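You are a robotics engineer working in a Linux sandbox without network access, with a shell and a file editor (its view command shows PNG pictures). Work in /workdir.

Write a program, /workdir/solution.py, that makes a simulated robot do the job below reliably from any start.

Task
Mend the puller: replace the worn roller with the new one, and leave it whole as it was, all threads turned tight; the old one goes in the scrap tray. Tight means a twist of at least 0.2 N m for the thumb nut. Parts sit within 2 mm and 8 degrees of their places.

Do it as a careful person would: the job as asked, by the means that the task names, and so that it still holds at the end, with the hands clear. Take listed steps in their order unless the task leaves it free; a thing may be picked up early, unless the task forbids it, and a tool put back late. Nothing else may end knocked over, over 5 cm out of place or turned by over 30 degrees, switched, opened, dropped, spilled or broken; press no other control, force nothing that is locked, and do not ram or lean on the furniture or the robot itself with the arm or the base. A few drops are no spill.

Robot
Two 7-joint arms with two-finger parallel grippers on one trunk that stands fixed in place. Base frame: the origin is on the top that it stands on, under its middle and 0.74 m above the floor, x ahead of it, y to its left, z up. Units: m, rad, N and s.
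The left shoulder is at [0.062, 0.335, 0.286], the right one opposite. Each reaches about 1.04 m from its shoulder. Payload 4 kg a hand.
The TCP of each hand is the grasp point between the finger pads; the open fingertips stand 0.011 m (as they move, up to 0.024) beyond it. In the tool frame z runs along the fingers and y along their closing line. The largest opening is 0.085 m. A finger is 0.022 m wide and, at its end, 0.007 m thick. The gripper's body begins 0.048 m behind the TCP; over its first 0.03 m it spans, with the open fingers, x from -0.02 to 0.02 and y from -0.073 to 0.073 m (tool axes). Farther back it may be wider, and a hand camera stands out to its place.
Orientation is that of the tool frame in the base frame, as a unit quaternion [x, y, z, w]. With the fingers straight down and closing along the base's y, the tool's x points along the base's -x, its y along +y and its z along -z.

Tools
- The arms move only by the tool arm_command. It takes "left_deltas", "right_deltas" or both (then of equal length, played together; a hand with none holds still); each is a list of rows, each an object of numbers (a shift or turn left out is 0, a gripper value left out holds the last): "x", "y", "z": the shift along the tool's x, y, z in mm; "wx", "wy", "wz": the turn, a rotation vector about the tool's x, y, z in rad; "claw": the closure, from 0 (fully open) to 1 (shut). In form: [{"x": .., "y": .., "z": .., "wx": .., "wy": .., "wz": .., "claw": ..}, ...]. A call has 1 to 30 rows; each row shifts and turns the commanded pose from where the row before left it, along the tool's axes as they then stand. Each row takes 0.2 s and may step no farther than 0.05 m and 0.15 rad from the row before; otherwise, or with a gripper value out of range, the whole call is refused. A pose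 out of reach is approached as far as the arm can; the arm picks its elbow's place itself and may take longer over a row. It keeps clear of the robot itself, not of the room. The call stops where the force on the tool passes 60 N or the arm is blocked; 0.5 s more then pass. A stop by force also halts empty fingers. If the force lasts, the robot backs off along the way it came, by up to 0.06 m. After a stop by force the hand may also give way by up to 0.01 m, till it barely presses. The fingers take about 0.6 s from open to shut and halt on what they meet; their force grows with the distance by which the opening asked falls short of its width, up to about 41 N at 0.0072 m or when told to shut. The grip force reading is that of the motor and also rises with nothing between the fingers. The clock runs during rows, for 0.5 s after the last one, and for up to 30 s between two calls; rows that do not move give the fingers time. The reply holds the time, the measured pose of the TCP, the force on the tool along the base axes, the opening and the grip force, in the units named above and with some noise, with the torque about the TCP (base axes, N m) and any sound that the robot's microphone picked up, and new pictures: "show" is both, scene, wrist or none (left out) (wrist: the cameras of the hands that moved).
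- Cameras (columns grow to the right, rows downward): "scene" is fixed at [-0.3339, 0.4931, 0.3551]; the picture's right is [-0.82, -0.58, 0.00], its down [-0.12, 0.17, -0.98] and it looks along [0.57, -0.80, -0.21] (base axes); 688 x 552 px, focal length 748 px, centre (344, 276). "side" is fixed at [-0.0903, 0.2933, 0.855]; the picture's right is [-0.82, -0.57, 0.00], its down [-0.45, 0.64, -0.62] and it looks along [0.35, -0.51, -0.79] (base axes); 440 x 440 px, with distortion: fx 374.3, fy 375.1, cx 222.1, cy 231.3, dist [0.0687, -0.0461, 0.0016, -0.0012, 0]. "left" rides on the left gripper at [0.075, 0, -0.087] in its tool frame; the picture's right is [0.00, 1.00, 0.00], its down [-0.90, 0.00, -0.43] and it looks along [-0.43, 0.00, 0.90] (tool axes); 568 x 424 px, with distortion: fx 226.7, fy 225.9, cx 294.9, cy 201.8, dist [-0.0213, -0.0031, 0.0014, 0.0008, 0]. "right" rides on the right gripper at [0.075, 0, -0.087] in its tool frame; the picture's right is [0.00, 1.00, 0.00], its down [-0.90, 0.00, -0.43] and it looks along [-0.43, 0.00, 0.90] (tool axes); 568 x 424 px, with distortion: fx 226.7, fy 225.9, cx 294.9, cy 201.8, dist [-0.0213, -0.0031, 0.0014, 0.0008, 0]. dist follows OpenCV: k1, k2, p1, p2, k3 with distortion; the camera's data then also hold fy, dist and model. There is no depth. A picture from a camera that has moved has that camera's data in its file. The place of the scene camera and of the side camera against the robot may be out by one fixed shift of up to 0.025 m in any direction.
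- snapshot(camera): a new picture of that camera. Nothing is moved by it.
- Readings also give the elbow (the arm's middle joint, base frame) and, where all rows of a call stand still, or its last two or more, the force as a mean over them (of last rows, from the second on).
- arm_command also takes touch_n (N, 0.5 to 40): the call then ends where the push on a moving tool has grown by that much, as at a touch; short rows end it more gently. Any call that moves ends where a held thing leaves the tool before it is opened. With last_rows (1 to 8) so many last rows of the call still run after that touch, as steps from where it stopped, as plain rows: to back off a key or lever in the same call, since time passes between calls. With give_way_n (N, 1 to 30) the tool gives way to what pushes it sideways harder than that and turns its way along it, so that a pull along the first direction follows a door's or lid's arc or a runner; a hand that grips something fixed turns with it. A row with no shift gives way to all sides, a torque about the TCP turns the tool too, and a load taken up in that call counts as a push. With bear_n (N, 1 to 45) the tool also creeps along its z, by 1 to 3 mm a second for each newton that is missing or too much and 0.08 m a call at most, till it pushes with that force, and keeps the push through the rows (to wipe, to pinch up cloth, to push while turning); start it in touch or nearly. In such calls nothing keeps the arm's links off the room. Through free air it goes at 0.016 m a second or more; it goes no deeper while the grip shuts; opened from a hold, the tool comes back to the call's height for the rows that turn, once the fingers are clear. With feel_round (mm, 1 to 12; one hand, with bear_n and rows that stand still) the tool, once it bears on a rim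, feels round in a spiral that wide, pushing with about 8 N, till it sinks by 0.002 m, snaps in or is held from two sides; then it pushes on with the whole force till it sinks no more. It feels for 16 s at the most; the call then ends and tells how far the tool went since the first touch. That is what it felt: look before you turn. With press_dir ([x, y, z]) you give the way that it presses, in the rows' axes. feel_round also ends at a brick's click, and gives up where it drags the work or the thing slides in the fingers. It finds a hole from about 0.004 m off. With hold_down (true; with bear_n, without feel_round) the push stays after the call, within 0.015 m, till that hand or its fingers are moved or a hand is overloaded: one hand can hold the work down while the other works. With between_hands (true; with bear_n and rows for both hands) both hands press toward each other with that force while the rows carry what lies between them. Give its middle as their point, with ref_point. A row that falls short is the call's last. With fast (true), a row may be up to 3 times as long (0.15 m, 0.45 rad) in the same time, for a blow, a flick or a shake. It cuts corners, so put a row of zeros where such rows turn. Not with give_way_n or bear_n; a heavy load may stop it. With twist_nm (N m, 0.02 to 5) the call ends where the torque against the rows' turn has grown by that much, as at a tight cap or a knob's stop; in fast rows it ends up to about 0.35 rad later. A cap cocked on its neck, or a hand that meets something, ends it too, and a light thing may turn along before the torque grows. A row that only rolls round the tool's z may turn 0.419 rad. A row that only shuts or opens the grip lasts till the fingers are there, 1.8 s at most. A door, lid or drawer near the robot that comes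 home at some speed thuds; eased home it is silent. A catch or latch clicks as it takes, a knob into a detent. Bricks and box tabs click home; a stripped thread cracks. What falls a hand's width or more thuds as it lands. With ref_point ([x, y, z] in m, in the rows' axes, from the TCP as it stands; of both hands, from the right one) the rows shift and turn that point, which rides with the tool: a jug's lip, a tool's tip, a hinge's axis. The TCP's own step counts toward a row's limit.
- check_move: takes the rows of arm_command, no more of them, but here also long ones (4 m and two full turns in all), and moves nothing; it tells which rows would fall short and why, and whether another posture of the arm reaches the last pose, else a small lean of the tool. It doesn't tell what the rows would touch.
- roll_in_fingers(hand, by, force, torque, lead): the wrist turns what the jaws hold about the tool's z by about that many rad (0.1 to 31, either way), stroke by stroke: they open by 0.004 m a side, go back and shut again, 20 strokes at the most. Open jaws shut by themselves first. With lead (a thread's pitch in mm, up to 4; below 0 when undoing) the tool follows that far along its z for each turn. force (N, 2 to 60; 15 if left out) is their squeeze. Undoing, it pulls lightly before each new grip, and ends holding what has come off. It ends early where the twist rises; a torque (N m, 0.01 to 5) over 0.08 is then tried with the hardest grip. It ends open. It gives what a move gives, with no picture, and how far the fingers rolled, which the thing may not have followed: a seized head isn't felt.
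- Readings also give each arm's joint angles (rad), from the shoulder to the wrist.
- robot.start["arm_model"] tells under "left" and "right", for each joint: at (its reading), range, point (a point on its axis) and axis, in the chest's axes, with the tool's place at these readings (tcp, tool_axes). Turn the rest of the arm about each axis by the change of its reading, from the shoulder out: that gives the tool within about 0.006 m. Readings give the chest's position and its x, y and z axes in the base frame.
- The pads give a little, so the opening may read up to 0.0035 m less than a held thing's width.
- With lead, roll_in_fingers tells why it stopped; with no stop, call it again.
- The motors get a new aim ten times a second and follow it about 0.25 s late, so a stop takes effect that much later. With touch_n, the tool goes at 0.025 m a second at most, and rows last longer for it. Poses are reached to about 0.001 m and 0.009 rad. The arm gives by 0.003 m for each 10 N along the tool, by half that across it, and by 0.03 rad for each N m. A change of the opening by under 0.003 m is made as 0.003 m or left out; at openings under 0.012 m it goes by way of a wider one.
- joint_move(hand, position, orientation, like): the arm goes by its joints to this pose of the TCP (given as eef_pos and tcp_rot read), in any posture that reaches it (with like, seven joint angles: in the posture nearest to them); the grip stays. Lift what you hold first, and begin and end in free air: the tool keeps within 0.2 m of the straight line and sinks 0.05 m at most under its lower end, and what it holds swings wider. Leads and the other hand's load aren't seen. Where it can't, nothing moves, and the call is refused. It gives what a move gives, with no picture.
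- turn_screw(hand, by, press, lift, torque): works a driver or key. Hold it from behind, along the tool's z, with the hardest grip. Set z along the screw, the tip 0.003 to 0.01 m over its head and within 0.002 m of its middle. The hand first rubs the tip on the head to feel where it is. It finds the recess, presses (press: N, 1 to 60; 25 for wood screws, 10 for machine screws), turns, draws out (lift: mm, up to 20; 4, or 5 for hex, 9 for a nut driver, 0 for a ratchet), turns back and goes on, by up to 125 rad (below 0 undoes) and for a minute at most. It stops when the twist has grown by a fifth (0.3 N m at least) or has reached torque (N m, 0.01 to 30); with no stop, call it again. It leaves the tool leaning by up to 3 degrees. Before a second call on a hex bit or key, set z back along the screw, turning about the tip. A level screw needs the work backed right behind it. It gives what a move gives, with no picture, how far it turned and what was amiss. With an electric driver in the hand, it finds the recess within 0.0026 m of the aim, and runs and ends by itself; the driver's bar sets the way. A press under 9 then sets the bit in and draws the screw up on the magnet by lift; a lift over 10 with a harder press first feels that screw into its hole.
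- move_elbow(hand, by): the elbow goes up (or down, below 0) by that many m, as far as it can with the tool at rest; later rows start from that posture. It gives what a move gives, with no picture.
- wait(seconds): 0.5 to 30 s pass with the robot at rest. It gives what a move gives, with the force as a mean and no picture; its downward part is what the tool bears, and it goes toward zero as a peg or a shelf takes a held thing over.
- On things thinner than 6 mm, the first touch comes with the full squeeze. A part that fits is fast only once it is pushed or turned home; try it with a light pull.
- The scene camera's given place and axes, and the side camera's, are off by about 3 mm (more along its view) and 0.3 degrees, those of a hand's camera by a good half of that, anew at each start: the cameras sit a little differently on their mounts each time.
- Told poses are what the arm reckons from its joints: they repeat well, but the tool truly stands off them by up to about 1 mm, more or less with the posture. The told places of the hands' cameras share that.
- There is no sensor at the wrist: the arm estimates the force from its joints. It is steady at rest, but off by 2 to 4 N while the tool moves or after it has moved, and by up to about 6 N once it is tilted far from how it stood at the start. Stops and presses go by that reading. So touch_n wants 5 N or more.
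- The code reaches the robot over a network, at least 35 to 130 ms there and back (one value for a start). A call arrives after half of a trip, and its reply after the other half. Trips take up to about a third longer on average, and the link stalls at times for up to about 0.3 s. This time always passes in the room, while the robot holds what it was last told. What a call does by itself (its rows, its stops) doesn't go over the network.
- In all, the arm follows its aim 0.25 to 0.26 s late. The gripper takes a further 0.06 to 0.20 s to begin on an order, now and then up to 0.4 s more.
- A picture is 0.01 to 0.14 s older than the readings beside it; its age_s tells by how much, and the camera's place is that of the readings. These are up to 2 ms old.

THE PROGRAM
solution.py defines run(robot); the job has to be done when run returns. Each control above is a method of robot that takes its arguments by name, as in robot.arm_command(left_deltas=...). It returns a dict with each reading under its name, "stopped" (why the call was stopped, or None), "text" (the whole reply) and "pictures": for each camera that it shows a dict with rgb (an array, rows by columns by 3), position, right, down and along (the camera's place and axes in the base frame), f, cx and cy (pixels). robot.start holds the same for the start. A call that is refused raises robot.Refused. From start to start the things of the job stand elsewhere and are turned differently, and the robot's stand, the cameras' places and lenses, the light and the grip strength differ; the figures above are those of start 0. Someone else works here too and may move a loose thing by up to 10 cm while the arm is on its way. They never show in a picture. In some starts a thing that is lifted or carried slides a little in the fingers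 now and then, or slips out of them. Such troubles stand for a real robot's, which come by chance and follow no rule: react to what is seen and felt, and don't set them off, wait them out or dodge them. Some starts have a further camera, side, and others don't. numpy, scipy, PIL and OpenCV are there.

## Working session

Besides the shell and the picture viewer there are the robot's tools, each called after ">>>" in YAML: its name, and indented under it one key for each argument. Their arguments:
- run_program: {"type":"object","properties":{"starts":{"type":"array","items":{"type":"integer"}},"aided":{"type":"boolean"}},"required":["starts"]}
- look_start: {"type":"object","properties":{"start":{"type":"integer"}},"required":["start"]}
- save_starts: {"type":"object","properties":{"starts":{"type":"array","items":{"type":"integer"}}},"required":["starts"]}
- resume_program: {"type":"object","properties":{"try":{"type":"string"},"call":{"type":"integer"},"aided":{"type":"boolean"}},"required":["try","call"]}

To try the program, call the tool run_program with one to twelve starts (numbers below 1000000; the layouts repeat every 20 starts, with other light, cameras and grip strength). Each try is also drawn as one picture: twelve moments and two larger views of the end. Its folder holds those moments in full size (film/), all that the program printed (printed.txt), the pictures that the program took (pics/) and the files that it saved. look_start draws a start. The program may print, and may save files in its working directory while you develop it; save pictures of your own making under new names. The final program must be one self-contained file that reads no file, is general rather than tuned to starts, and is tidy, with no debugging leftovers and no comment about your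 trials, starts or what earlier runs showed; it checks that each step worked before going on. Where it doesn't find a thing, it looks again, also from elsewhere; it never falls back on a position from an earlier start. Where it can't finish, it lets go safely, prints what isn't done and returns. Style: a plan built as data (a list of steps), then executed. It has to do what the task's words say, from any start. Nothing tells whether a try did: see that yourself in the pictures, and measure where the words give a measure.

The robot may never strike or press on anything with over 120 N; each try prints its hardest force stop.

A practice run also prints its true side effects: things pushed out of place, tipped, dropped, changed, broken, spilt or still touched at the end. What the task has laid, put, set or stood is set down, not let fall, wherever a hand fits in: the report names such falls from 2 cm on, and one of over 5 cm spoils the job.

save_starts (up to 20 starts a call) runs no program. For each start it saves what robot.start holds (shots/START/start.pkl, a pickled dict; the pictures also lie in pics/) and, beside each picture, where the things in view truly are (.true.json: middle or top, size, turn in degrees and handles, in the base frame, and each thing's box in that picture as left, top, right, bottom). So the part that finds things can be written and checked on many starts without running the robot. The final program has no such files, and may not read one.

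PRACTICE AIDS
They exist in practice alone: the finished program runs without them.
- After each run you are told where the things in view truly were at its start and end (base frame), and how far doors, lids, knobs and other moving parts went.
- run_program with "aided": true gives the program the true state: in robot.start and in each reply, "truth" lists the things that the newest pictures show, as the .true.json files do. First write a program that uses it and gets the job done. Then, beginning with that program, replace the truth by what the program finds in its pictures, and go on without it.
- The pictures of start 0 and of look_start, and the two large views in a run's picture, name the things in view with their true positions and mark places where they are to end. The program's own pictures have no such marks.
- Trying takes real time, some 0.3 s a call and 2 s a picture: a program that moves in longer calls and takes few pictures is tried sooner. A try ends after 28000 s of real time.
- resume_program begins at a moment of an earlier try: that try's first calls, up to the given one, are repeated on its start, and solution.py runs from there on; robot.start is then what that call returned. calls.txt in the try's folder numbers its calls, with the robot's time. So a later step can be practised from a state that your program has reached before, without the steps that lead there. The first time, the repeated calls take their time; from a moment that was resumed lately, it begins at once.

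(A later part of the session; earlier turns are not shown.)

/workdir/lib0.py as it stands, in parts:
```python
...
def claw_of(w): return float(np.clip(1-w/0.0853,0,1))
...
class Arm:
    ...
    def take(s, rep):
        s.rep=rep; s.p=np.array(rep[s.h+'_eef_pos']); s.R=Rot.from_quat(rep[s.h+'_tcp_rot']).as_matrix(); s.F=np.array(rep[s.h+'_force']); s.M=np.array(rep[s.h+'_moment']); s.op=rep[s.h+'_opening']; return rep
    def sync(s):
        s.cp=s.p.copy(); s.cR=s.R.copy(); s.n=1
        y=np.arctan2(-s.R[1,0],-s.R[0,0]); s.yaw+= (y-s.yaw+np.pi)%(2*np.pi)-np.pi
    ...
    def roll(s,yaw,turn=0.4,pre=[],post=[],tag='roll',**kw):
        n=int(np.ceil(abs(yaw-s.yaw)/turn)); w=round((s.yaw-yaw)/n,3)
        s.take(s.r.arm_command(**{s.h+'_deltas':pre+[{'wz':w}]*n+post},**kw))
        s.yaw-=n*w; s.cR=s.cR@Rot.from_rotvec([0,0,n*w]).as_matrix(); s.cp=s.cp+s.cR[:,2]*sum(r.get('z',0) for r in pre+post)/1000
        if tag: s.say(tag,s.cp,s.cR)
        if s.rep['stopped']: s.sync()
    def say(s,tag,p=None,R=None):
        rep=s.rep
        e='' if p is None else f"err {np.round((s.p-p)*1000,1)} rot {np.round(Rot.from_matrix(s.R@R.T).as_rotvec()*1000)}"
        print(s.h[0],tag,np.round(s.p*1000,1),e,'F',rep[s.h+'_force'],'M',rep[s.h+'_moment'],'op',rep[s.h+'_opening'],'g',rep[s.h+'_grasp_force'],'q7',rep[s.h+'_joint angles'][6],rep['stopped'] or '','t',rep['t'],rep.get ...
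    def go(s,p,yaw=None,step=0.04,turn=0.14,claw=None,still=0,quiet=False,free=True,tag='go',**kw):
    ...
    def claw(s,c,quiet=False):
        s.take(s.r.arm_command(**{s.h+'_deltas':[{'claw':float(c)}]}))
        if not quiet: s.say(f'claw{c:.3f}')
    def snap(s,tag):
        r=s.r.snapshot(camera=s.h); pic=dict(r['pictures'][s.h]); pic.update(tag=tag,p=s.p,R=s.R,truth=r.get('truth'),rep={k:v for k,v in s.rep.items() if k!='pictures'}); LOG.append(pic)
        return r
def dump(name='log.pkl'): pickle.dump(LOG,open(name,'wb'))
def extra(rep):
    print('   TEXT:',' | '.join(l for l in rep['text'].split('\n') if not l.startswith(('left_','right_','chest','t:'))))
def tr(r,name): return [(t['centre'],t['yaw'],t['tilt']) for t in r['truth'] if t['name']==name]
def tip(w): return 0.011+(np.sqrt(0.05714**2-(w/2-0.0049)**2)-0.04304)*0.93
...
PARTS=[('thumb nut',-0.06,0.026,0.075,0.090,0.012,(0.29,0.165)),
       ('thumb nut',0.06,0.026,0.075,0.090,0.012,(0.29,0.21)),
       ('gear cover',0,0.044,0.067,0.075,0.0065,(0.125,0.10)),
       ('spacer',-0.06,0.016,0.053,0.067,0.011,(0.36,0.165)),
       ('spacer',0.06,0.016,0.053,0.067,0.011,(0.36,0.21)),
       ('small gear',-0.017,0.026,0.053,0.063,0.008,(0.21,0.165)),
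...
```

>>> run_program:
  starts: [5]
  aided: true

```text
start 5: the program ran to its end; ended at 414 s after 242 calls; force stops 0; side effects: none; picture: runs/007_start5/film.png
truly, at the start (base frame, m): roller middle [0.249, -0.075, 0.015], turned 0.0 degrees; knurled wheel middle [0.29, 0.008, 0.029], turned -90.0 degrees; bearing plate middle [0.29, 0.025, 0.049], turned -90.0 degrees; gear cover middle [0.29, 0.025, 0.071], turned -90.0 degrees; spacer middle [0.29, 0.085, 0.06], turned -90.0 degrees; thumb nut middle [0.29, 0.085, 0.082], turned -90.0 degrees; thumb nut middle [0.29, -0.035, 0.082], turned -90.0 degrees; worn roller middle [0.29, 0.04, 0.029], turned -90.0 degrees; scrap top [0.36, -0.131, 0.004], turned -8.0 degrees; elastic puller leaflet middle [0.569, -0.067, 0.133], turned -94.0 degrees; scrap tray middle [0.36, -0.131, 0.014], turned -8.0 degrees; tension unit leaflet middle [0.579, 0.485, 0.133], turned -90.0 degrees
truly, at the end (base frame, m): roller middle [0.249, -0.075, 0.015], turned 0.0 degrees; knurled wheel middle [0.29, 0.008, 0.029], turned -90.0 degrees; bearing plate middle [0.196, 0.04, 0.004], turned -90.0 degrees; large gear middle [0.211, 0.215, 0.005], turned -91.0 degrees; small gear middle [0.211, 0.165, 0.005], turned -90.0 degrees; gear cover middle [0.126, 0.1, 0.004], turned -90.0 degrees; spacer middle [0.361, 0.21, 0.007], turned -90.0 degrees; spacer middle [0.361, 0.164, 0.007], turned -90.0 degrees; thumb nut middle [0.291, 0.21, 0.008], turned -90.0 degrees; thumb nut middle [0.291, 0.165, 0.008], turned -89.0 degrees; worn roller middle [0.36, -0.132, 0.019], turned -90.0 degrees; scrap top [0.36, -0.131, 0.004], turned -8.0 degrees; scrap tray middle [0.36, -0.131, 0.014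], turned -8.0 degrees; elastic puller leaflet middle [0.569, -0.067, 0.133], turned -94.0 degrees; tension unit leaflet middle [0.579, 0.485, 0.133], turned -90.0 degrees
  t 384.3 
r set [195.9  40.1  23.5] err [0.9 0.1 0.8] rot [-1.  1. -3.] F [1.3, 1.6, 1.3] M [-0.13, 0.1, 0.22] op 0.0441 g 42.3 q7 -0.642  t 385.9 
r claw0.320 [195.9  40.1  23.4]  F [1.5, 2.0, -0.3] M [-0.31, 0.07, 0.2] op 0.0575 g 0.1 q7 -0.642  t 386.9 
r go [195.2  39.7  53.2] err [ 0.2 -0.3  0. ] rot [-1.  1. -3.] F [0.7, 0.5, -1.3] M [-0.15, 0.0, -0.04] op 0.0575 g 0.1 q7 -0.585  t 387.6 
[([0.196, 0.04, 0.004], -90.0, 0)]
===== worn roller 524.7077286243439
r go [290.9  39.7 139.8] err [ 0.9 -0.3 -0.2] rot [-1.  4. -3.] F [-1.2, 2.8, -1.3] M [-0.56, -0.27, -0.06] op 0.0496 g 0.1 q7 -0.202  t 390.2 
r go [290.   40.5  48.7] err [0.  0.5 0. ] rot [-1.  1. -1.] F [-1.5, 1.7, -1.5] M [-0.18, -0.25, 0.19] op 0.0496 g 0.1 q7 -0.33  t 392.2 
r claw1.000 [290.2  40.1  48.9]  F [-1.0, 1.2, -1.0] M [-0.12, -0.13, 0.13] op 0.0359 g 43.2 q7 -0.328  t 393.9 
r lift [290.2  40.  140.4] err [0.2 0.  0.4] rot [-1.  1. -3.] F [-0.8, 1.2, -0.9] M [-0.26, -0.22, -0.11] op 0.0359 g 43.2 q7 -0.202  t 396.6 
r go [290.   39.9 140. ] err [ 0.  -0.1  0. ] rot [-3.  3. -3.] F [-0.8, 1.4, -0.9] M [-0.27, -0.22, -0.1] op 0.0359 g 42.5 q7 -0.202  t 397.4 
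[([0.29, 0.04, 0.12], -90.0, 0)]
r go [ 359.6 -131.4  140.6] err [-0.4 -0.4  0.6] rot [ 3.  0. -3.] F [1.1, 1.7, -2.9] M [-0.31, 0.16, -0.08] op 0.0359 g 42.8 q7 0.096  t 399.0 
r go [ 360.1 -130.9   43.6] err [ 0.1  0.1 -0.1] rot [ 3.  0. -3.] F [-0.8, 0.8, -1.3] M [-0.09, -0.09, -0.01] op 0.0359 g 42.4 q7 -0.098  t 400.3 
r set [ 360.  -131.1   39. ] err [ 0.  -0.1  0.8] rot [-0.  3. -3.] F [-1.2, 1.1, 1.4] M [-0.18, -0.06, 0.02] op 0.0359 g 42.3 q7 -0.105  t 401.9 
r claw0.414 [ 360.1 -131.1   37.8]  F [-0.8, 0.6, 1.2] M [-0.19, -0.11, 0.04] op 0.05 g 0.0 q7 -0.108  t 402.9 
r go [ 359.9 -131.4   68.6] err [-0.1 -0.4 -0.1] rot [ 0. -3. -3.] F [1.4, 1.6, -1.3] M [-0.31, 0.07, -0.09] op 0.05 g 0.1 q7 -0.037  t 403.6 
[([0.36, -0.132, 0.019], -90.0, 0)]
r go [290.4  25.  139.4] err [ 0.4  0.  -0.6] rot [ 1. -1. -3.] F [-0.5, 2.0, -1.0] M [-0.36, -0.16, -0.04] op 0.0848 g 0.1 q7 -0.202  t 407.1 
r go [289.8  85.1 109.3] err [-0.2  0.1 -0.7] rot [ 0.  0. -3.] F [0.2, 0.9, 0.0] M [-0.21, -0.17, -0.09] op 0.0848 g 0.2 q7 -0.23  t 408.2 
r go [290.2  24.4 110.2] err [ 0.2 -0.6  0.2] rot [ 2. -4. -4.] F [0.0, 2.3, -1.6] M [-0.37, -0.04, -0.06] op 0.0848 g 0.0 q7 1.143  t 411.2 
r go [290.7  25.7 300.3] err [0.7 0.7 0.3] rot [ 1. -1. -3.] F [0.7, 1.4, 0.9] M [-0.27, 0.04, -0.02] op 0.0848 g 0.1 q7 0.031  t 414.2 
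556.1624574661255
```

```bash
cd /workdir; cut -c1-170 runs/007_start5/printed.txt | sed -n '7,14p;20,200p' | grep -v "r go" | sed 's/ q7.*//'
```

```text
{'z': 0.04} [-0.2  0.1 -0.1] [0. 0. 0.]
{'z': 0.06} [0.1 0.  3.1] [0. 0. 0.]
{'z': 0.14} [-0.1  0.3  3.1] [0. 0. 0.]
{'wz': 0.0004} [-0.1 -0.   0. ] [0.    0.    0.008]
{'wz': 0.0006} [0.  0.  0.1] [0.    0.    0.017]
{'wz': 0.0014} [-0.1  0.   0.1] [ 0.001 -0.001  0.044]
{'z': 0.04, 'wz': 0.01} [ 0.3 -0.3 -0.3] [-0.002  0.004  0.302]
{'z': 0.14, 'wz': 0.01} [0.4 0.1 3.7] [-0.001  0.002  0.296]
===== thumb nut 67.11768770217896
r claw1.000 [289.5 -35.6 102.2]  F [-3.3, 1.4, 2.2] M [-0.2, 0.0, 0.22] op 0.0256 g 43.3
r turned [289.7 -35.5 102.3] err [-0.3 -0.4  0.5] rot [-1. -3.  1.] F [-4.3, 2.6, 0.5] M [-0.46, -0.25, 0.18] op 0.0256 g 41.9
r turned [289.5 -35.1 102.7] err [-0.5 -0.   0.3] rot [ 2. -2.  1.] F [-5.3, -1.3, -0.2] M [0.03, -0.17, 0.02] op 0.0256 g 42.7
r turned [289.5 -35.3 103.1] err [-0.5 -0.2  0.1] rot [-1. -3.  7.] F [-3.7, -1.1, -1.4] M [-0.07, 0.17, -0.04] op 0.0256 g 43.1
r turned [289.3 -34.9 103.3] err [-0.7  0.2 -0.3] rot [-1. -3.  7.] F [-4.2, 0.0, 1.0] M [-0.17, -0.17, 0.01] op 0.0256 g 42.1
r turned [289.7 -35.1 104.6] err [-0.3 -0.   0.4] rot [-1. -3.  4.] F [-5.4, -2.0, -0.1] M [-0.42, -0.25, 0.08] op 0.0256 g 43.1
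r turned [289.6 -35.3 104.7] err [-0.4 -0.2 -0.1] rot [ 1. -4.  1.] F [-4.0, 0.8, -1.9] M [-0.47, 0.12, -0.08] op 0.0256 g 43.0
r turned [289.6 -35.2 105.2] err [-0.4 -0.1 -0.2] rot [-2. -5.  6.] F [-5.4, -0.6, -0.7] M [-0.01, 0.0, -0.06] op 0.0256 g 43.3
r turned [289.7 -35.3 106.3] err [-0.3 -0.2  0.3] rot [ 2. -2.  4.] F [-3.3, 2.0, -0.9] M [-0.48, -0.09, -0.01] op 0.0256 g 42.9
r turned [289.3 -34.9 106.7] err [-0.7  0.2  0.1] rot [1. 2. 6.] F [-3.8, 0.8, -2.4] M [-0.37, 0.12, -0.12] op 0.0256 g 42.9
r turned [288.5 -34.6 107.4] err [-1.5  0.5  0.2] rot [ 7. -5.  7.] F [-6.7, 1.1, -1.0] M [-0.38, -0.25, 0.03] op 0.0256 g 42.4
r turned [288.9 -34.6 108.2] err [-1.1  0.5  0.4] rot [ 4. -1.  7.] F [-3.4, 1.5, 0.3] M [-0.1, 0.31, -0.08] op 0.026 g 43.1
r turned [288.7 -34.5 108.6] err [-1.3  0.6  0.2] rot [5. 1. 1.] F [-3.6, 1.1, -1.5] M [-0.19, 0.21, 0.0] op 0.026 g 42.8
r pull [288.7 -34.5 108.6] err [-1.3  0.5 -2.3] rot [ 6. -0.  3.] F [-2.8, 2.5, -6.7] M [-0.14, 0.18, 0.0] op 0.026 g 43.2
[([0.29, 0.085, 0.082], -90.0, 0), ([0.29, -0.035, 0.089], 136.0, 0)]
r turned [289.7 -34.7 109.5] err [-0.3  0.3  0.5] rot [7. 1. 5.] F [-3.5, 1.3, -1.2] M [-0.35, 0.01, -0.14] op 0.0256 g 42.8
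r pull [289.9 -34.9 112.3] err [-0.1  0.1  0.8] rot [ 6. -2.  3.] F [-1.7, 1.4, -2.5] M [-0.23, 0.19, -0.1] op 0.0256 g 42.7
[([0.29, 0.085, 0.082], -90.0, 0), ([0.291, -0.035, 0.093], -44.0, 0)]
r lift [289.6 -34.6 139.2] err [-0.4  0.4 -0.8] rot [-1. -2. -4.] F [0.7, 3.0, -2.0] M [-0.48, 0.0, -0.12] op 0.0256 g 42.7
[([0.29, 0.085, 0.082], -90.0, 0), ([0.291, -0.035, 0.121], -89.0, 0)]
r set [290.7 165.3  26.6] err [0.7 0.3 0.5] rot [ 0.  0. -0.] F [0.2, 0.3, -0.4] M [0.0, -0.09, -0.04] op 0.0256 g 42.7
r claw0.531 [290.7 165.3  26.6]  F [0.3, 0.2, 0.0] M [0.02, -0.07, -0.05] op 0.0399 g 0.1
[([0.29, 0.085, 0.082], -90.0, 0), ([0.291, 0.165, 0.008], -89.0, 0)]
===== thumb nut 234.46720480918884
r claw1.000 [289.6  84.8 102.2]  F [-1.4, -1.1, -0.1] M [0.01, -0.12, 0.1] op 0.0256 g 42.7
r turned [289.6  84.9 102.5] err [-0.4 -0.1  0.9] rot [ 2. -1. -1.] F [-0.1, 1.5, -0.5] M [-0.41, -0.12, -0.01] op 0.0256 g 42.7
r turned [289.4  85.3 102.5] err [-0.6  0.3  0.3] rot [ 2. -1.  5.] F [-5.3, -0.7, -1.7] M [-0.02, -0.07, 0.06] op 0.0256 g 42.8
r turned [289.7  84.6 103.3] err [-0.3 -0.4  0.5] rot [-0. -6.  5.] F [-4.1, 1.1, -1.6] M [-0.15, -0.16, -0.07] op 0.0256 g 43.1
r turned [289.6  84.8 103.4] err [-0.4 -0.2 -0. ] rot [ 2. -7.  3.] F [-4.1, 0.0, 0.8] M [-0.04, -0.24, -0.05] op 0.0256 g 42.8
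r turned [289.9  84.7 104.8] err [-0.1 -0.3  0.8] rot [ 3. -3. -1.] F [-5.2, -0.7, -0.5] M [-0.34, -0.32, -0.04] op 0.0256 g 42.5
r turned [289.3  84.7 105.4] err [-0.7 -0.3  0.8] rot [ 2. -1.  1.] F [-5.2, 0.1, -0.9] M [-0.31, -0.25, -0.07] op 0.0256 g 42.7
r turned [289.3  84.8 105.7] err [-0.7 -0.2  0.5] rot [-1. -4.  3.] F [-2.3, 1.3, 0.5] M [-0.15, -0.04, -0.04] op 0.0256 g 42.8
r turned [289.9  84.7 105.9] err [-0.1 -0.3  0.1] rot [-1. -4.  1.] F [-1.6, 2.1, -0.8] M [-0.34, 0.18, -0.09] op 0.0256 g 43.0
r turned [289.6  84.9 107. ] err [-0.4 -0.1  0.6] rot [ 2. -1.  7.] F [-2.9, 2.3, -0.7] M [-0.44, 0.21, 0.01] op 0.0256 g 43.3
r turned [289.7  84.7 107.3] err [-0.3 -0.3  0.3] rot [-1. -4.  1.] F [-3.1, 0.9, 0.1] M [-0.09, -0.03, -0.17] op 0.0256 g 42.7
r turned [289.3  85.3 108.1] err [-0.7  0.3  0.5] rot [-0. -2.  5.] F [-4.0, 2.7, -1.0] M [-0.33, -0.23, -0.03] op 0.0256 g 42.8
r turned [289.4  85.1 108.3] err [-0.6  0.1  0.1] rot [-1. -4.  1.] F [-2.8, 0.9, -0.3] M [-0.09, 0.02, -0.03] op 0.0256 g 42.4
r pull [289.5  85.1 108.4] err [-0.5  0.1 -2.3] rot [-3. -3.  1.] F [-2.4, 2.2, -4.6] M [-0.07, 0.02, -0.03] op 0.0256 g 42.7
[([0.29, 0.085, 0.089], 136.0, 0), ([0.291, 0.165, 0.008], -89.0, 0)]
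r turned [290.1  84.7 110.1] err [ 0.1 -0.3  1.3] rot [2. 6. 1.] F [-4.9, 0.7, -0.6] M [-0.32, -0.09, -0.07] op 0.0256 g 42.9
r pull [290.4  84.7 111.5] err [ 0.4 -0.3  0.2] rot [2. 6. 1.] F [-4.3, 1.2, -2.7] M [-0.28, -0.04, -0.14] op 0.0256 g 42.4
[([0.291, 0.085, 0.092], -44.0, 1), ([0.291, 0.165, 0.008], -89.0, 0)]
r lift [289.6  85.3 140.4] err [-0.4  0.3  0.4] rot [ 3.  3. -4.] F [0.8, 0.4, -3.0] M [-0.09, 0.08, -0.14] op 0.0256 g 42.4
[([0.29, 0.085, 0.121], -90.0, 0), ([0.291, 0.165, 0.008], -89.0, 0)]
r set [290.5 209.6  26.7] err [ 0.5 -0.4  0.6] rot [-3. -0.  1.] F [0.8, 0.9, 0.4] M [-0.18, 0.16, 0.04] op 0.0256 g 43.1
r claw0.531 [290.4 209.6  26.3]  F [1.1, 1.3, -1.1] M [-0.22, 0.16, 0.03] op 0.0399 g 0.1
[([0.291, 0.21, 0.008], -90.0, 0), ([0.291, 0.165, 0.008], -89.0, 0)]
===== gear cover 388.76848340034485
r claw1.000 [289.5  25.5  90.1]  F [1.7, 2.4, -0.8] M [-0.34, 0.22, 0.13] op 0.0441 g 42.2
r lift [290.4  25.3 140.6] err [0.4 0.3 0.6] rot [-1.  1.  1.] F [0.1, 1.8, -2.4] M [-0.31, -0.01, -0.29] op 0.0441 g 43.1
[([0.291, 0.025, 0.121], -90.0, 0)]
r set [125.4 100.3  23.1] err [0.4 0.3 0.4] rot [ 0. -3.  1.] F [-0.9, 2.0, 0.4] M [-0.14, -0.21, 0.17] op 0.0441 g 43.1
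r claw0.320 [125.2  99.8  22.1]  F [-0.7, 1.9, -1.8] M [-0.38, -0.16, 0.12] op 0.0584 g 0.1
[([0.126, 0.1, 0.004], -90.0, 0)]
===== spacer 413.67500853538513
r claw1.000 [289.7 -34.5  80.8]  F [-1.3, 2.4, 1.4] M [-0.09, -0.19, -0.12] op 0.0151 g 43.1
r lift [290.  -34.9 140.6] err [0.  0.1 0.6] rot [-3. -0.  3.] F [0.9, -1.2, -0.6] M [0.21, 0.0, -0.05] op 0.0151 g 42.8
[([0.29, 0.085, 0.06], -90.0, 0), ([0.29, -0.036, 0.12], -90.0, 0)]
r set [360.5 164.6  27.4] err [ 0.5 -0.4  0.9] rot [-3. -0.  1.] F [-0.4, 0.7, 1.8] M [-0.1, -0.14, -0.01] op 0.0151 g 42.8
r claw0.648 [360.4 164.5  26.2]  F [-0.3, 0.3, 0.0] M [-0.05, -0.15, 0.0] op 0.0304 g 0.1
[([0.29, 0.085, 0.06], -90.0, 0), ([0.361, 0.164, 0.007], -90.0, 0)]
===== spacer 437.12991881370544
r claw1.000 [289.8  85.3  79.9]  F [1.1, 0.1, 1.4] M [-0.12, -0.06, 0.03] op 0.0151 g 42.8
r lift [289.8  84.9 140.5] err [-0.2 -0.1  0.5] rot [-3. -0.  1.] F [1.5, 1.7, -1.8] M [-0.41, 0.14, -0.24] op 0.0151 g 42.8
[([0.29, 0.085, 0.12], -90.0, 0), ([0.361, 0.164, 0.007], -90.0, 0)]
r set [360.4 210.1  26.8] err [0.4 0.1 0.3] rot [-3. -0.  3.] F [1.3, -0.4, -0.4] M [-0.01, 0.17, -0.08] op 0.0151 g 42.2
r claw0.648 [360.4 210.   26.7]  F [1.4, -0.4, -0.6] M [-0.03, 0.19, -0.08] op 0.0304 g 0.0
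[([0.361, 0.21, 0.007], -90.0, 0), ([0.361, 0.164, 0.007], -90.0, 0)]
===== small gear 459.7451605796814
r claw1.000 [289.5   7.7  78.8]  F [0.4, 1.3, -0.3] M [-0.15, -0.07, 0.01] op 0.026 g 43.4
r lift [289.8   7.8 140.8] err [-0.2 -0.2  0.8] rot [-3. -0.  3.] F [2.6, 0.8, -2.9] M [-0.2, 0.21, -0.17] op 0.026 g 43.0
[([0.29, 0.008, 0.12], -90.0, 0)]
r set [210.7 164.8  25.6] err [ 0.7 -0.2  0.5] rot [-3. -0.  3.] F [1.5, 1.1, -0.5] M [-0.32, 0.08, 0.08] op 0.026 g 42.9
r claw0.531 [210.6 164.8  25.6]  F [1.2, 1.3, -0.9] M [-0.3, 0.05, 0.09] op 0.0399 g 0.1
[([0.211, 0.165, 0.005], -90.0, 0)]
===== large gear 481.7616379261017
r claw1.000 [290.1  40.1  77.6]  F [0.6, 1.0, 0.4] M [-0.17, -0.08, 0.04] op 0.0359 g 43.2
r lift [289.8  40.1 140.3] err [-0.2  0.1  0.3] rot [-3. -0.  3.] F [-0.1, -0.3, -1.0] M [0.09, -0.09, -0.06] op 0.0359 g 42.4
[([0.29, 0.04, 0.12], -90.0, 0)]
r set [210.6 215.5  24.4] err [0.6 0.5 0.2] rot [-3. -0.  3.] F [1.2, 0.1, 1.8] M [-0.12, 0.05, 0.13] op 0.0359 g 42.9
r claw0.414 [210.6 215.4  24.4]  F [1.2, 0.2, 1.0] M [-0.11, 0.05, 0.17] op 0.05 g 0.1
[([0.211, 0.215, 0.005], -91.0, 0)]
===== bearing plate 501.70602202415466
r claw1.000 [290.2  24.8  68.2]  F [1.3, 0.7, -2.4] M [-0.09, 0.06, 0.02] op 0.0441 g 42.7
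r lift [290.1  24.6 140.6] err [ 0.1 -0.4  0.6] rot [-1.  1.  3.] F [-0.8, 1.7, -2.2] M [-0.34, -0.16, -0.08] op 0.0441 g 42.4
[([0.29, 0.025, 0.122], -90.0, 1)]
r set [195.9  40.1  23.5] err [0.9 0.1 0.8] rot [-1.  1. -3.] F [1.3, 1.6, 1.3] M [-0.13, 0.1, 0.22] op 0.0441 g 42.3
r claw0.320 [195.9  40.1  23.4]  F [1.5, 2.0, -0.3] M [-0.31, 0.07, 0.2] op 0.0575 g 0.1
[([0.196, 0.04, 0.004], -90.0, 0)]
===== worn roller 524.7077286243439
r claw1.000 [290.2  40.1  48.9]  F [-1.0, 1.2, -1.0] M [-0.12, -0.13, 0.13] op 0.0359 g 43.2
r lift [290.2  40.  140.4] err [0.2 0.  0.4] rot [-1.  1. -3.] F [-0.8, 1.2, -0.9] M [-0.26, -0.22, -0.11] op 0.0359 g 43.2
[([0.29, 0.04, 0.12], -90.0, 0)]
r set [ 360.  -131.1   39. ] err [ 0.  -0.1  0.8] rot [-0.  3. -3.] F [-1.2, 1.1, 1.4] M [-0.18, -0.06, 0.02] op 0.0359 g 42.3
r claw0.414 [ 360.1 -131.1   37.8]  F [-0.8, 0.6, 1.2] M [-0.19, -0.11, 0.04] op 0.05 g 0.0
[([0.36, -0.132, 0.019], -90.0, 0)]
556.1624574661255
```

```bash
cd /workdir; cat > show.py <<'E'
import pickle,sys,cv2,numpy as np
def sheet(pics,out,cols,crop=None,scale=1.0):
    ims=[]
    for p in pics:
        im=p['rgb'][:,:,::-1]
        if crop: im=im[crop[1]:crop[3],crop[0]:crop[2]]
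        im=cv2.resize(im,None,fx=scale,fy=scale,interpolation=cv2.INTER_CUBIC).copy()
        cv2.putText(im,str(p.get('tag','')),(4,14),cv2.FONT_HERSHEY_SIMPLEX,0.5,(255,0,255),1); ims.append(im)
    while len(ims)%cols: ims.append(np.zeros_like(ims[0]))
    cv2.imwrite(out,np.vstack([np.hstack(ims[i:i+cols]) for i in range(0,len(ims),cols)]))
E
python3 -c "
from show import *
L=pickle.load(open('runs/007_start5/log.pkl','rb'))
print(len(L))
sheet([p for p in L if p['tag']=='bare'],'v/a.png',2,None,1.5)
sel=[p for p in L if p['tag'].split()[-1] in('around','lifted','parked')]
names=['thumb','gear cover','spacer','small','large','bearing']
S=[]
for k in ('around','lifted','parked'):
  for n in names: S.append([p for p in sel if p['tag'].startswith(n) and p['tag'].endswith(k)][0])
sheet(S,'v/b.png',6,(235,130,355,340),2.3)
"
```

```text
66
```

View /workdir/v/a.png

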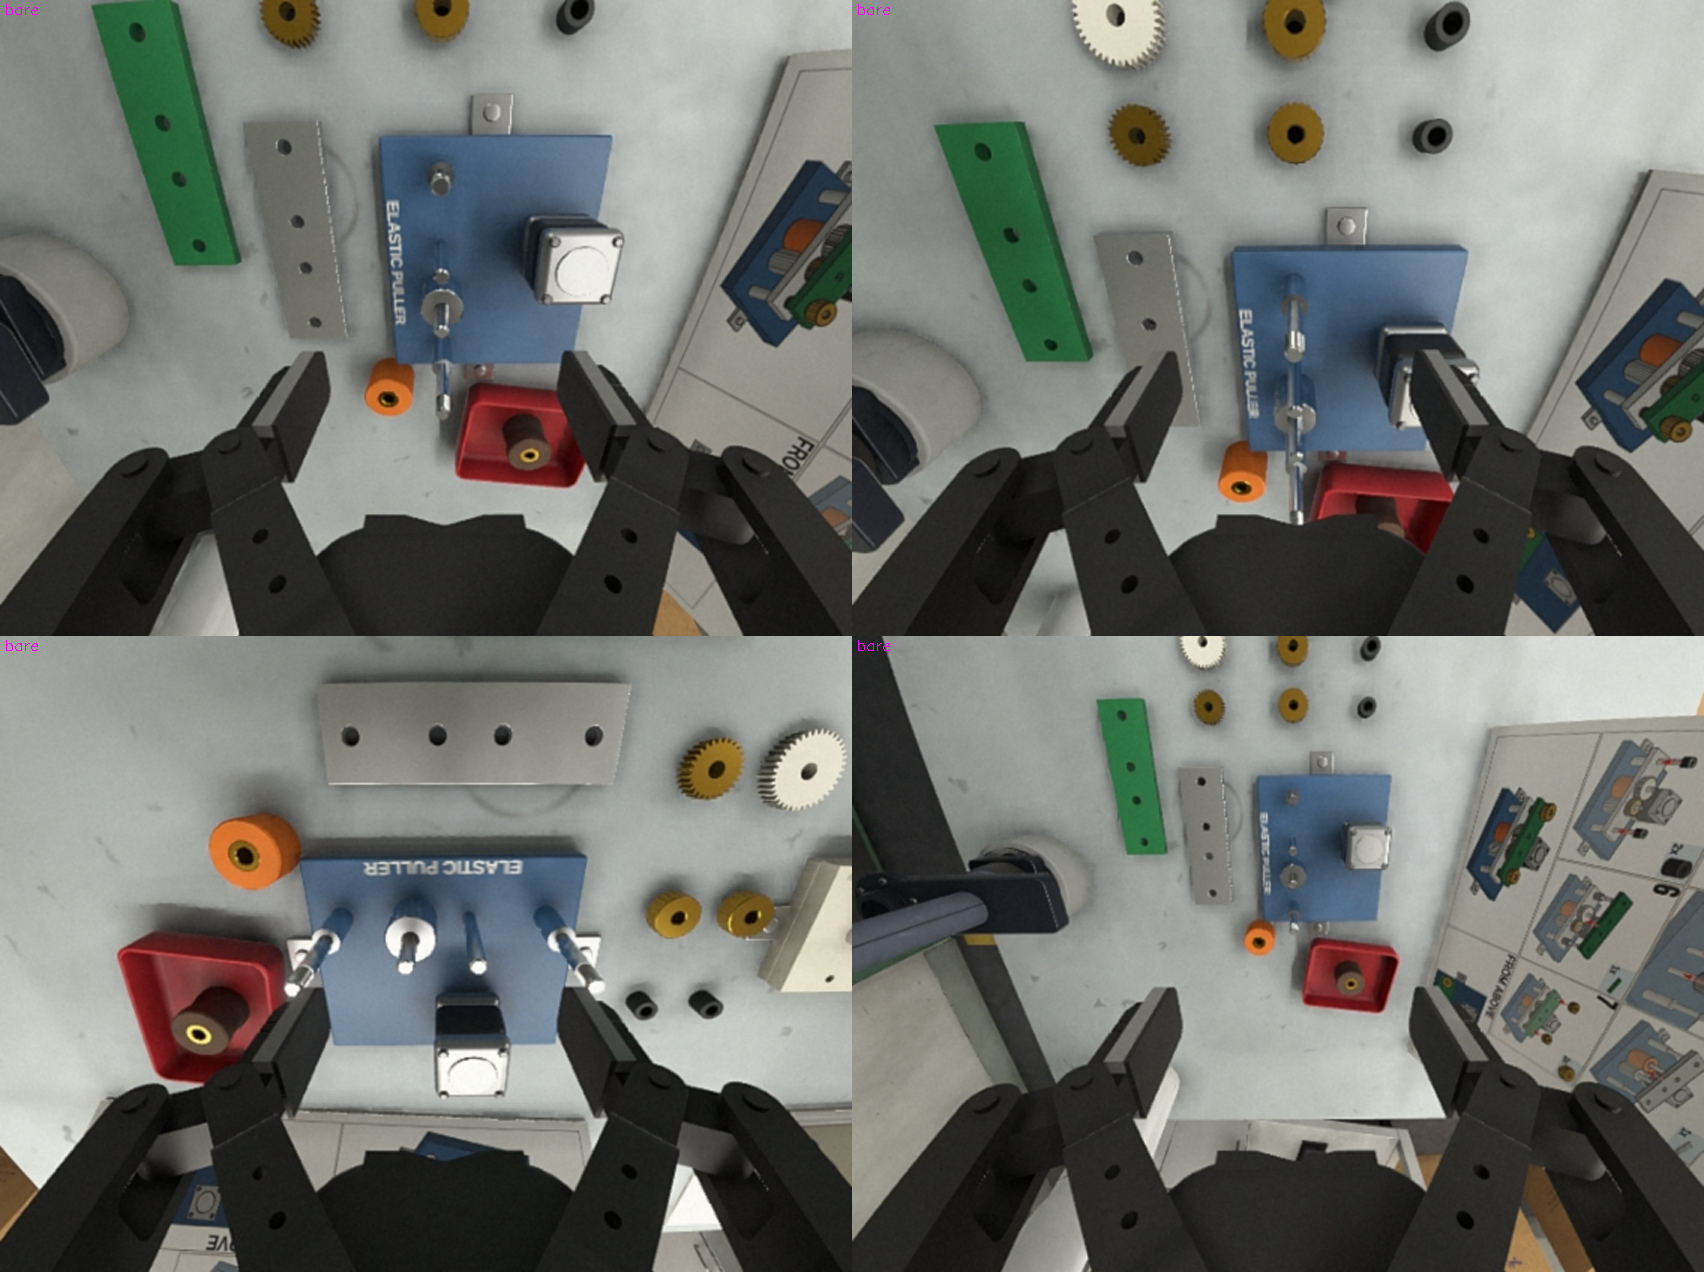

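View /workdir/v/b.png

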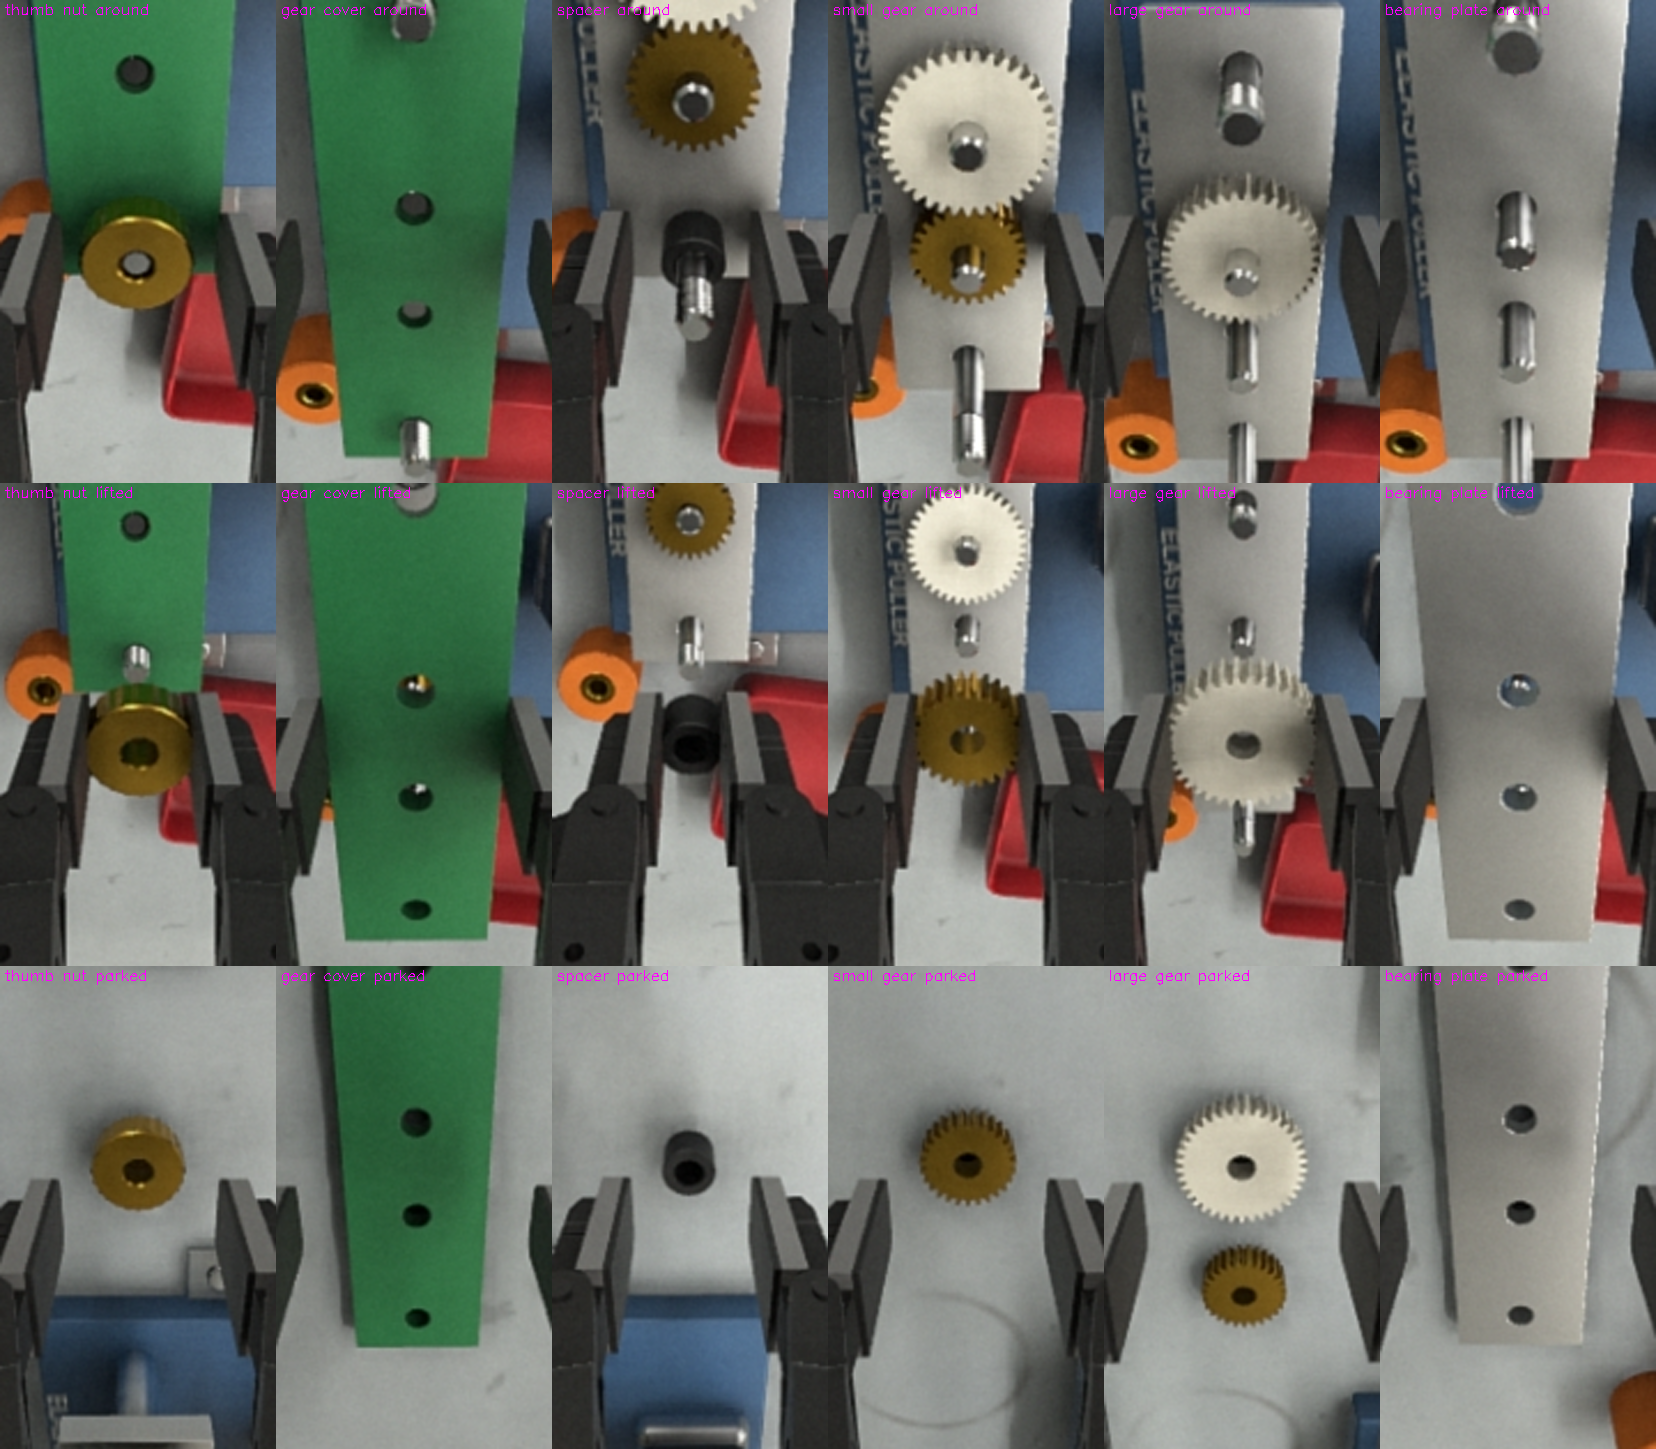

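```bash
cd /workdir; tail -2 runs/007_start5/calls.txt; cat lib0.py > solution.py; cat >> solution.py <<'E'
def run(robot):
  try:
    L=Arm(robot,'right',Y)
    c=np.array([0.29,0.025])
    parts=[('roller',0.015,0.036,0.014,0.044,0.018,(0.249,-0.075))]+PARTS[-2::-1]
    tested=set()
    for name,dy,w,foot,top,depth,park in parts:
        print('=====',name)
        z=top-depth+tip(w); xy=np.array([c[0],c[1]+dy]); zz=z-foot
        L.go([*park,0.14],Y,claw=claw_of(w+0.014),quiet=True)
        L.go([*park,zz+0.02],Y,quiet=True); L.snap(name+' before')
        L.go([*park,zz],Y,quiet=True); L.claw(1.0,quiet=True)
        L.go([*park,0.14],Y,quiet=True)
        ptop=0.073 if ('gear' in name and 'cover' not in name) or 'roller' in name else 0.087
        L.go([*xy,0.14],Y,quiet=True)
        L.go([*xy,zz+ptop+0.004],Y,quiet=True); L.snap(name+' hover')
        if name in('roller','bearing plate','spacer','thumb nut') and name not in tested:
            tested.add(name)
            for o in ((0,0),(0.8,0),(1.6,0),(2.4,0),(0,0.8),(0,1.6),(0,3.0)):
                q=xy+np.array(o)/1000
                L.go([*q,zz+ptop+0.003],Y,quiet=True); F0=L.F
                L.go([*q,zz+ptop-0.005],Y,step=0.002,free=False,still=2,quiet=True)
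                print(o,'footz',round((L.p[2]-zz)*1000,1),'xy',np.round((L.p[:2]-xy)*1000,1),'dF',np.round(L.F-F0,1),'M',L.M)
                L.go([*q,zz+ptop+0.003],Y,quiet=True,free=False)
            L.go([*xy,zz+ptop+0.003],Y,quiet=True); r=L.snap(name+' hover2'); print(tr(r,name))
        if 'nut' in name:
            L.go([*xy,zz+0.080],Y,step=0.002,free=False,still=2,tag='on')
            if dy>0:
                for k in range(16):
                    if k: L.roll(Y+np.pi*0.25,pre=[{'claw':claw_of(w+0.01)}],tag=None)
                    L.roll(Y-np.pi*0.75,pre=[{'claw':1.0},{'z':0.6 if k>2 else 0}],post=[{'x':0.0}]*2,tag='turned',twist_nm=0.25)
                    r=L.snap('turned'); print(tr(r,name))
                    if L.rep['stopped']: extra(L.rep); break
            else:
                for k in range(5):
                    r=robot.roll_in_fingers(hand='right',by=12.5,force=40,lead=1.25,torque=0.4); L.take(r); L.sync(); L.say('roll'); extra(r)
                    s=r['stopped']; r=L.snap('rolled'); print(tr(r,name))
                    if s: break
            L.claw(claw_of(w+0.014)); L.go([*xy,0.14],quiet=True)
            continue
        L.go([*xy,z-0.0005],Y,step=0.004,free=False,still=2,tag='seat')
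        L.claw(claw_of(w+0.014),quiet=True)
        L.go([*xy,0.14],Y,quiet=True); r=L.snap(name+' placed'); print(tr(r,name))
  except Abort as e: print('ABORT',e)
  finally: dump()
E
```

```text
241 414.2 s arm_command
242 414.3 s snapshot
```

>>> resume_program:
  try: "007_start5"
  call: 241
  aided: true

```text
start 5: the program ran to its end; ended at 931 s after 253 calls; force stops 0; side effects: none; picture: runs/008_start5/film.png
truly, at the start (base frame, m): roller middle [0.249, -0.075, 0.015], turned 0.0 degrees; knurled wheel middle [0.29, 0.008, 0.029], turned -90.0 degrees; bearing plate middle [0.29, 0.025, 0.049], turned -90.0 degrees; gear cover middle [0.29, 0.025, 0.071], turned -90.0 degrees; spacer middle [0.29, 0.085, 0.06], turned -90.0 degrees; thumb nut middle [0.29, 0.085, 0.082], turned -90.0 degrees; thumb nut middle [0.29, -0.035, 0.082], turned -90.0 degrees; worn roller middle [0.29, 0.04, 0.029], turned -90.0 degrees; scrap top [0.36, -0.131, 0.004], turned -8.0 degrees; elastic puller leaflet middle [0.569, -0.067, 0.133], turned -94.0 degrees; scrap tray middle [0.36, -0.131, 0.014], turned -8.0 degrees; tension unit leaflet middle [0.579, 0.485, 0.133], turned -90.0 degrees
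truly, at the end (base frame, m): roller middle [0.29, 0.04, 0.029], turned 0.0 degrees; knurled wheel middle [0.29, 0.008, 0.029], turned -90.0 degrees; bearing plate middle [0.29, 0.025, 0.049], turned -90.0 degrees; gear cover middle [0.29, 0.025, 0.071], turned -90.0 degrees; spacer middle [0.29, 0.085, 0.06], turned -90.0 degrees; thumb nut middle [0.29, 0.085, 0.082], turned -92.0 degrees; thumb nut middle [0.29, -0.035, 0.082], turned -108.0 degrees; worn roller middle [0.36, -0.132, 0.019], turned -90.0 degrees; scrap top [0.36, -0.131, 0.004], turned -8.0 degrees; scrap tray middle [0.36, -0.131, 0.014], turned -8.0 degrees; elastic puller leaflet middle [0.569, -0.067, 0.133], turned -94.0 degrees; tension unit leaflet middle [0.579, 0.485, 0.133], turned -90.0 degrees
ot [ 4. -2. -3.] F [0.4, -2.4, -0.8] M [-0.09, -0.09, -0.01] op 0.0256 g 42.5 q7 -1.075  t 707.1 
[([0.29, 0.085, 0.084], -46.0, 0), ([0.291, 0.165, 0.008], -89.0, 0)]
r turned [289.8  84.7 101.7] err [-0.2 -0.3 -0.1] rot [-2. -4. -5.] F [3.6, -2.1, -1.5] M [-0.3, 0.13, -0.02] op 0.0256 g 43.0 q7 -1.082  t 714.3 
[([0.29, 0.085, 0.083], 134.0, 0), ([0.291, 0.165, 0.008], -89.0, 0)]
r turned [289.6  84.5 101.6] err [-0.4 -0.5  0.4] rot [ 0. -4. -8.] F [0.7, -4.0, -0.7] M [-0.2, -0.05, -0.05] op 0.0256 g 43.1 q7 -1.082  t 721.7 
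[([0.29, 0.085, 0.083], -46.0, 0), ([0.291, 0.165, 0.008], -89.0, 0)]
r turned [289.3  84.9 101. ] err [-0.7 -0.1  0.4] rot [   1.   -3. 2324.] F [0.6, 0.2, -0.2] M [-0.13, 0.08, -0.18] op 0.0256 g 42.5 q7 0.087 stopped in row 5 (right hand): the torque grew by the amount asked; the commanded pose is now the measured one t 727.7 
[([0.29, 0.085, 0.082], -93.0, 0), ([0.291, 0.165, 0.008], -89.0, 0)]
   TEXT: right joints allow a turn about the tool's z of: [4.538, -3.491] | stopped in row 5 (right hand): the torque grew by the amount asked; the commanded pose is now the measured one
r claw0.531 [289.4  84.9 101. ]  F [0.8, 0.5, -0.4] M [-0.14, 0.14, 0.04] op 0.0399 g 0.0 q7 0.093  t 728.9 
===== thumb nut
r on [289.6 -35.  109.3] err [-0.4 -0.   2.7] rot [ 1.  4. -1.] F [-3.3, -1.5, 7.0] M [-0.16, 0.04, -0.05] op 0.0256 g 43.0 q7 0.246  t 741.8 
r roll [289.6 -35.5 106.9]  F [-0.8, 1.9, 0.5] M [-0.28, -0.2, -0.2] op 0.0389 g 0.1 q7 -1.984  t 793.2 
   TEXT: fingers rolled: 12.497 | strokes: 5
[([0.29, 0.085, 0.082], -92.0, 0), ([0.29, -0.035, 0.087], -86.0, 0)]
r roll [289.5 -35.  104.9]  F [0.3, 1.3, -0.5] M [-0.21, 0.02, -0.12] op 0.0389 g 0.0 q7 -1.955  t 854.1 
   TEXT: fingers rolled: 12.497 | strokes: 5
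[([0.29, 0.085, 0.082], -92.0, 0), ([0.29, -0.035, 0.085], -83.0, 0)]
r roll [289.5 -35.2 102.3]  F [1.1, 0.3, -1.4] M [-0.01, 0.11, -0.08] op 0.0389 g 0.0 q7 -1.831  t 915.9 
   TEXT: fingers rolled: 12.497 | strokes: 6
[([0.29, 0.085, 0.082], -92.0, 0), ([0.29, -0.035, 0.082], -79.0, 0)]
r roll [289.6 -35.  102.2]  F [-0.1, 3.2, -2.1] M [-0.43, -0.02, -0.23] op 0.0389 g 0.0 q7 -2.243 the twist at the wrist rose to the torque asked for t 928.8 
   TEXT: fingers rolled: 0.367 | strokes: 2 | stopped: the twist at the wrist rose to the torque asked for
[([0.29, 0.085, 0.082], -92.0, 0), ([0.29, -0.035, 0.082], -108.0, 0)]
r claw0.531 [289.6 -35.  102.2]  F [0.1, 3.2, -2.2] M [-0.43, 0.01, -0.24] op 0.0389 g 0.1 q7 -2.243  t 929.6
```

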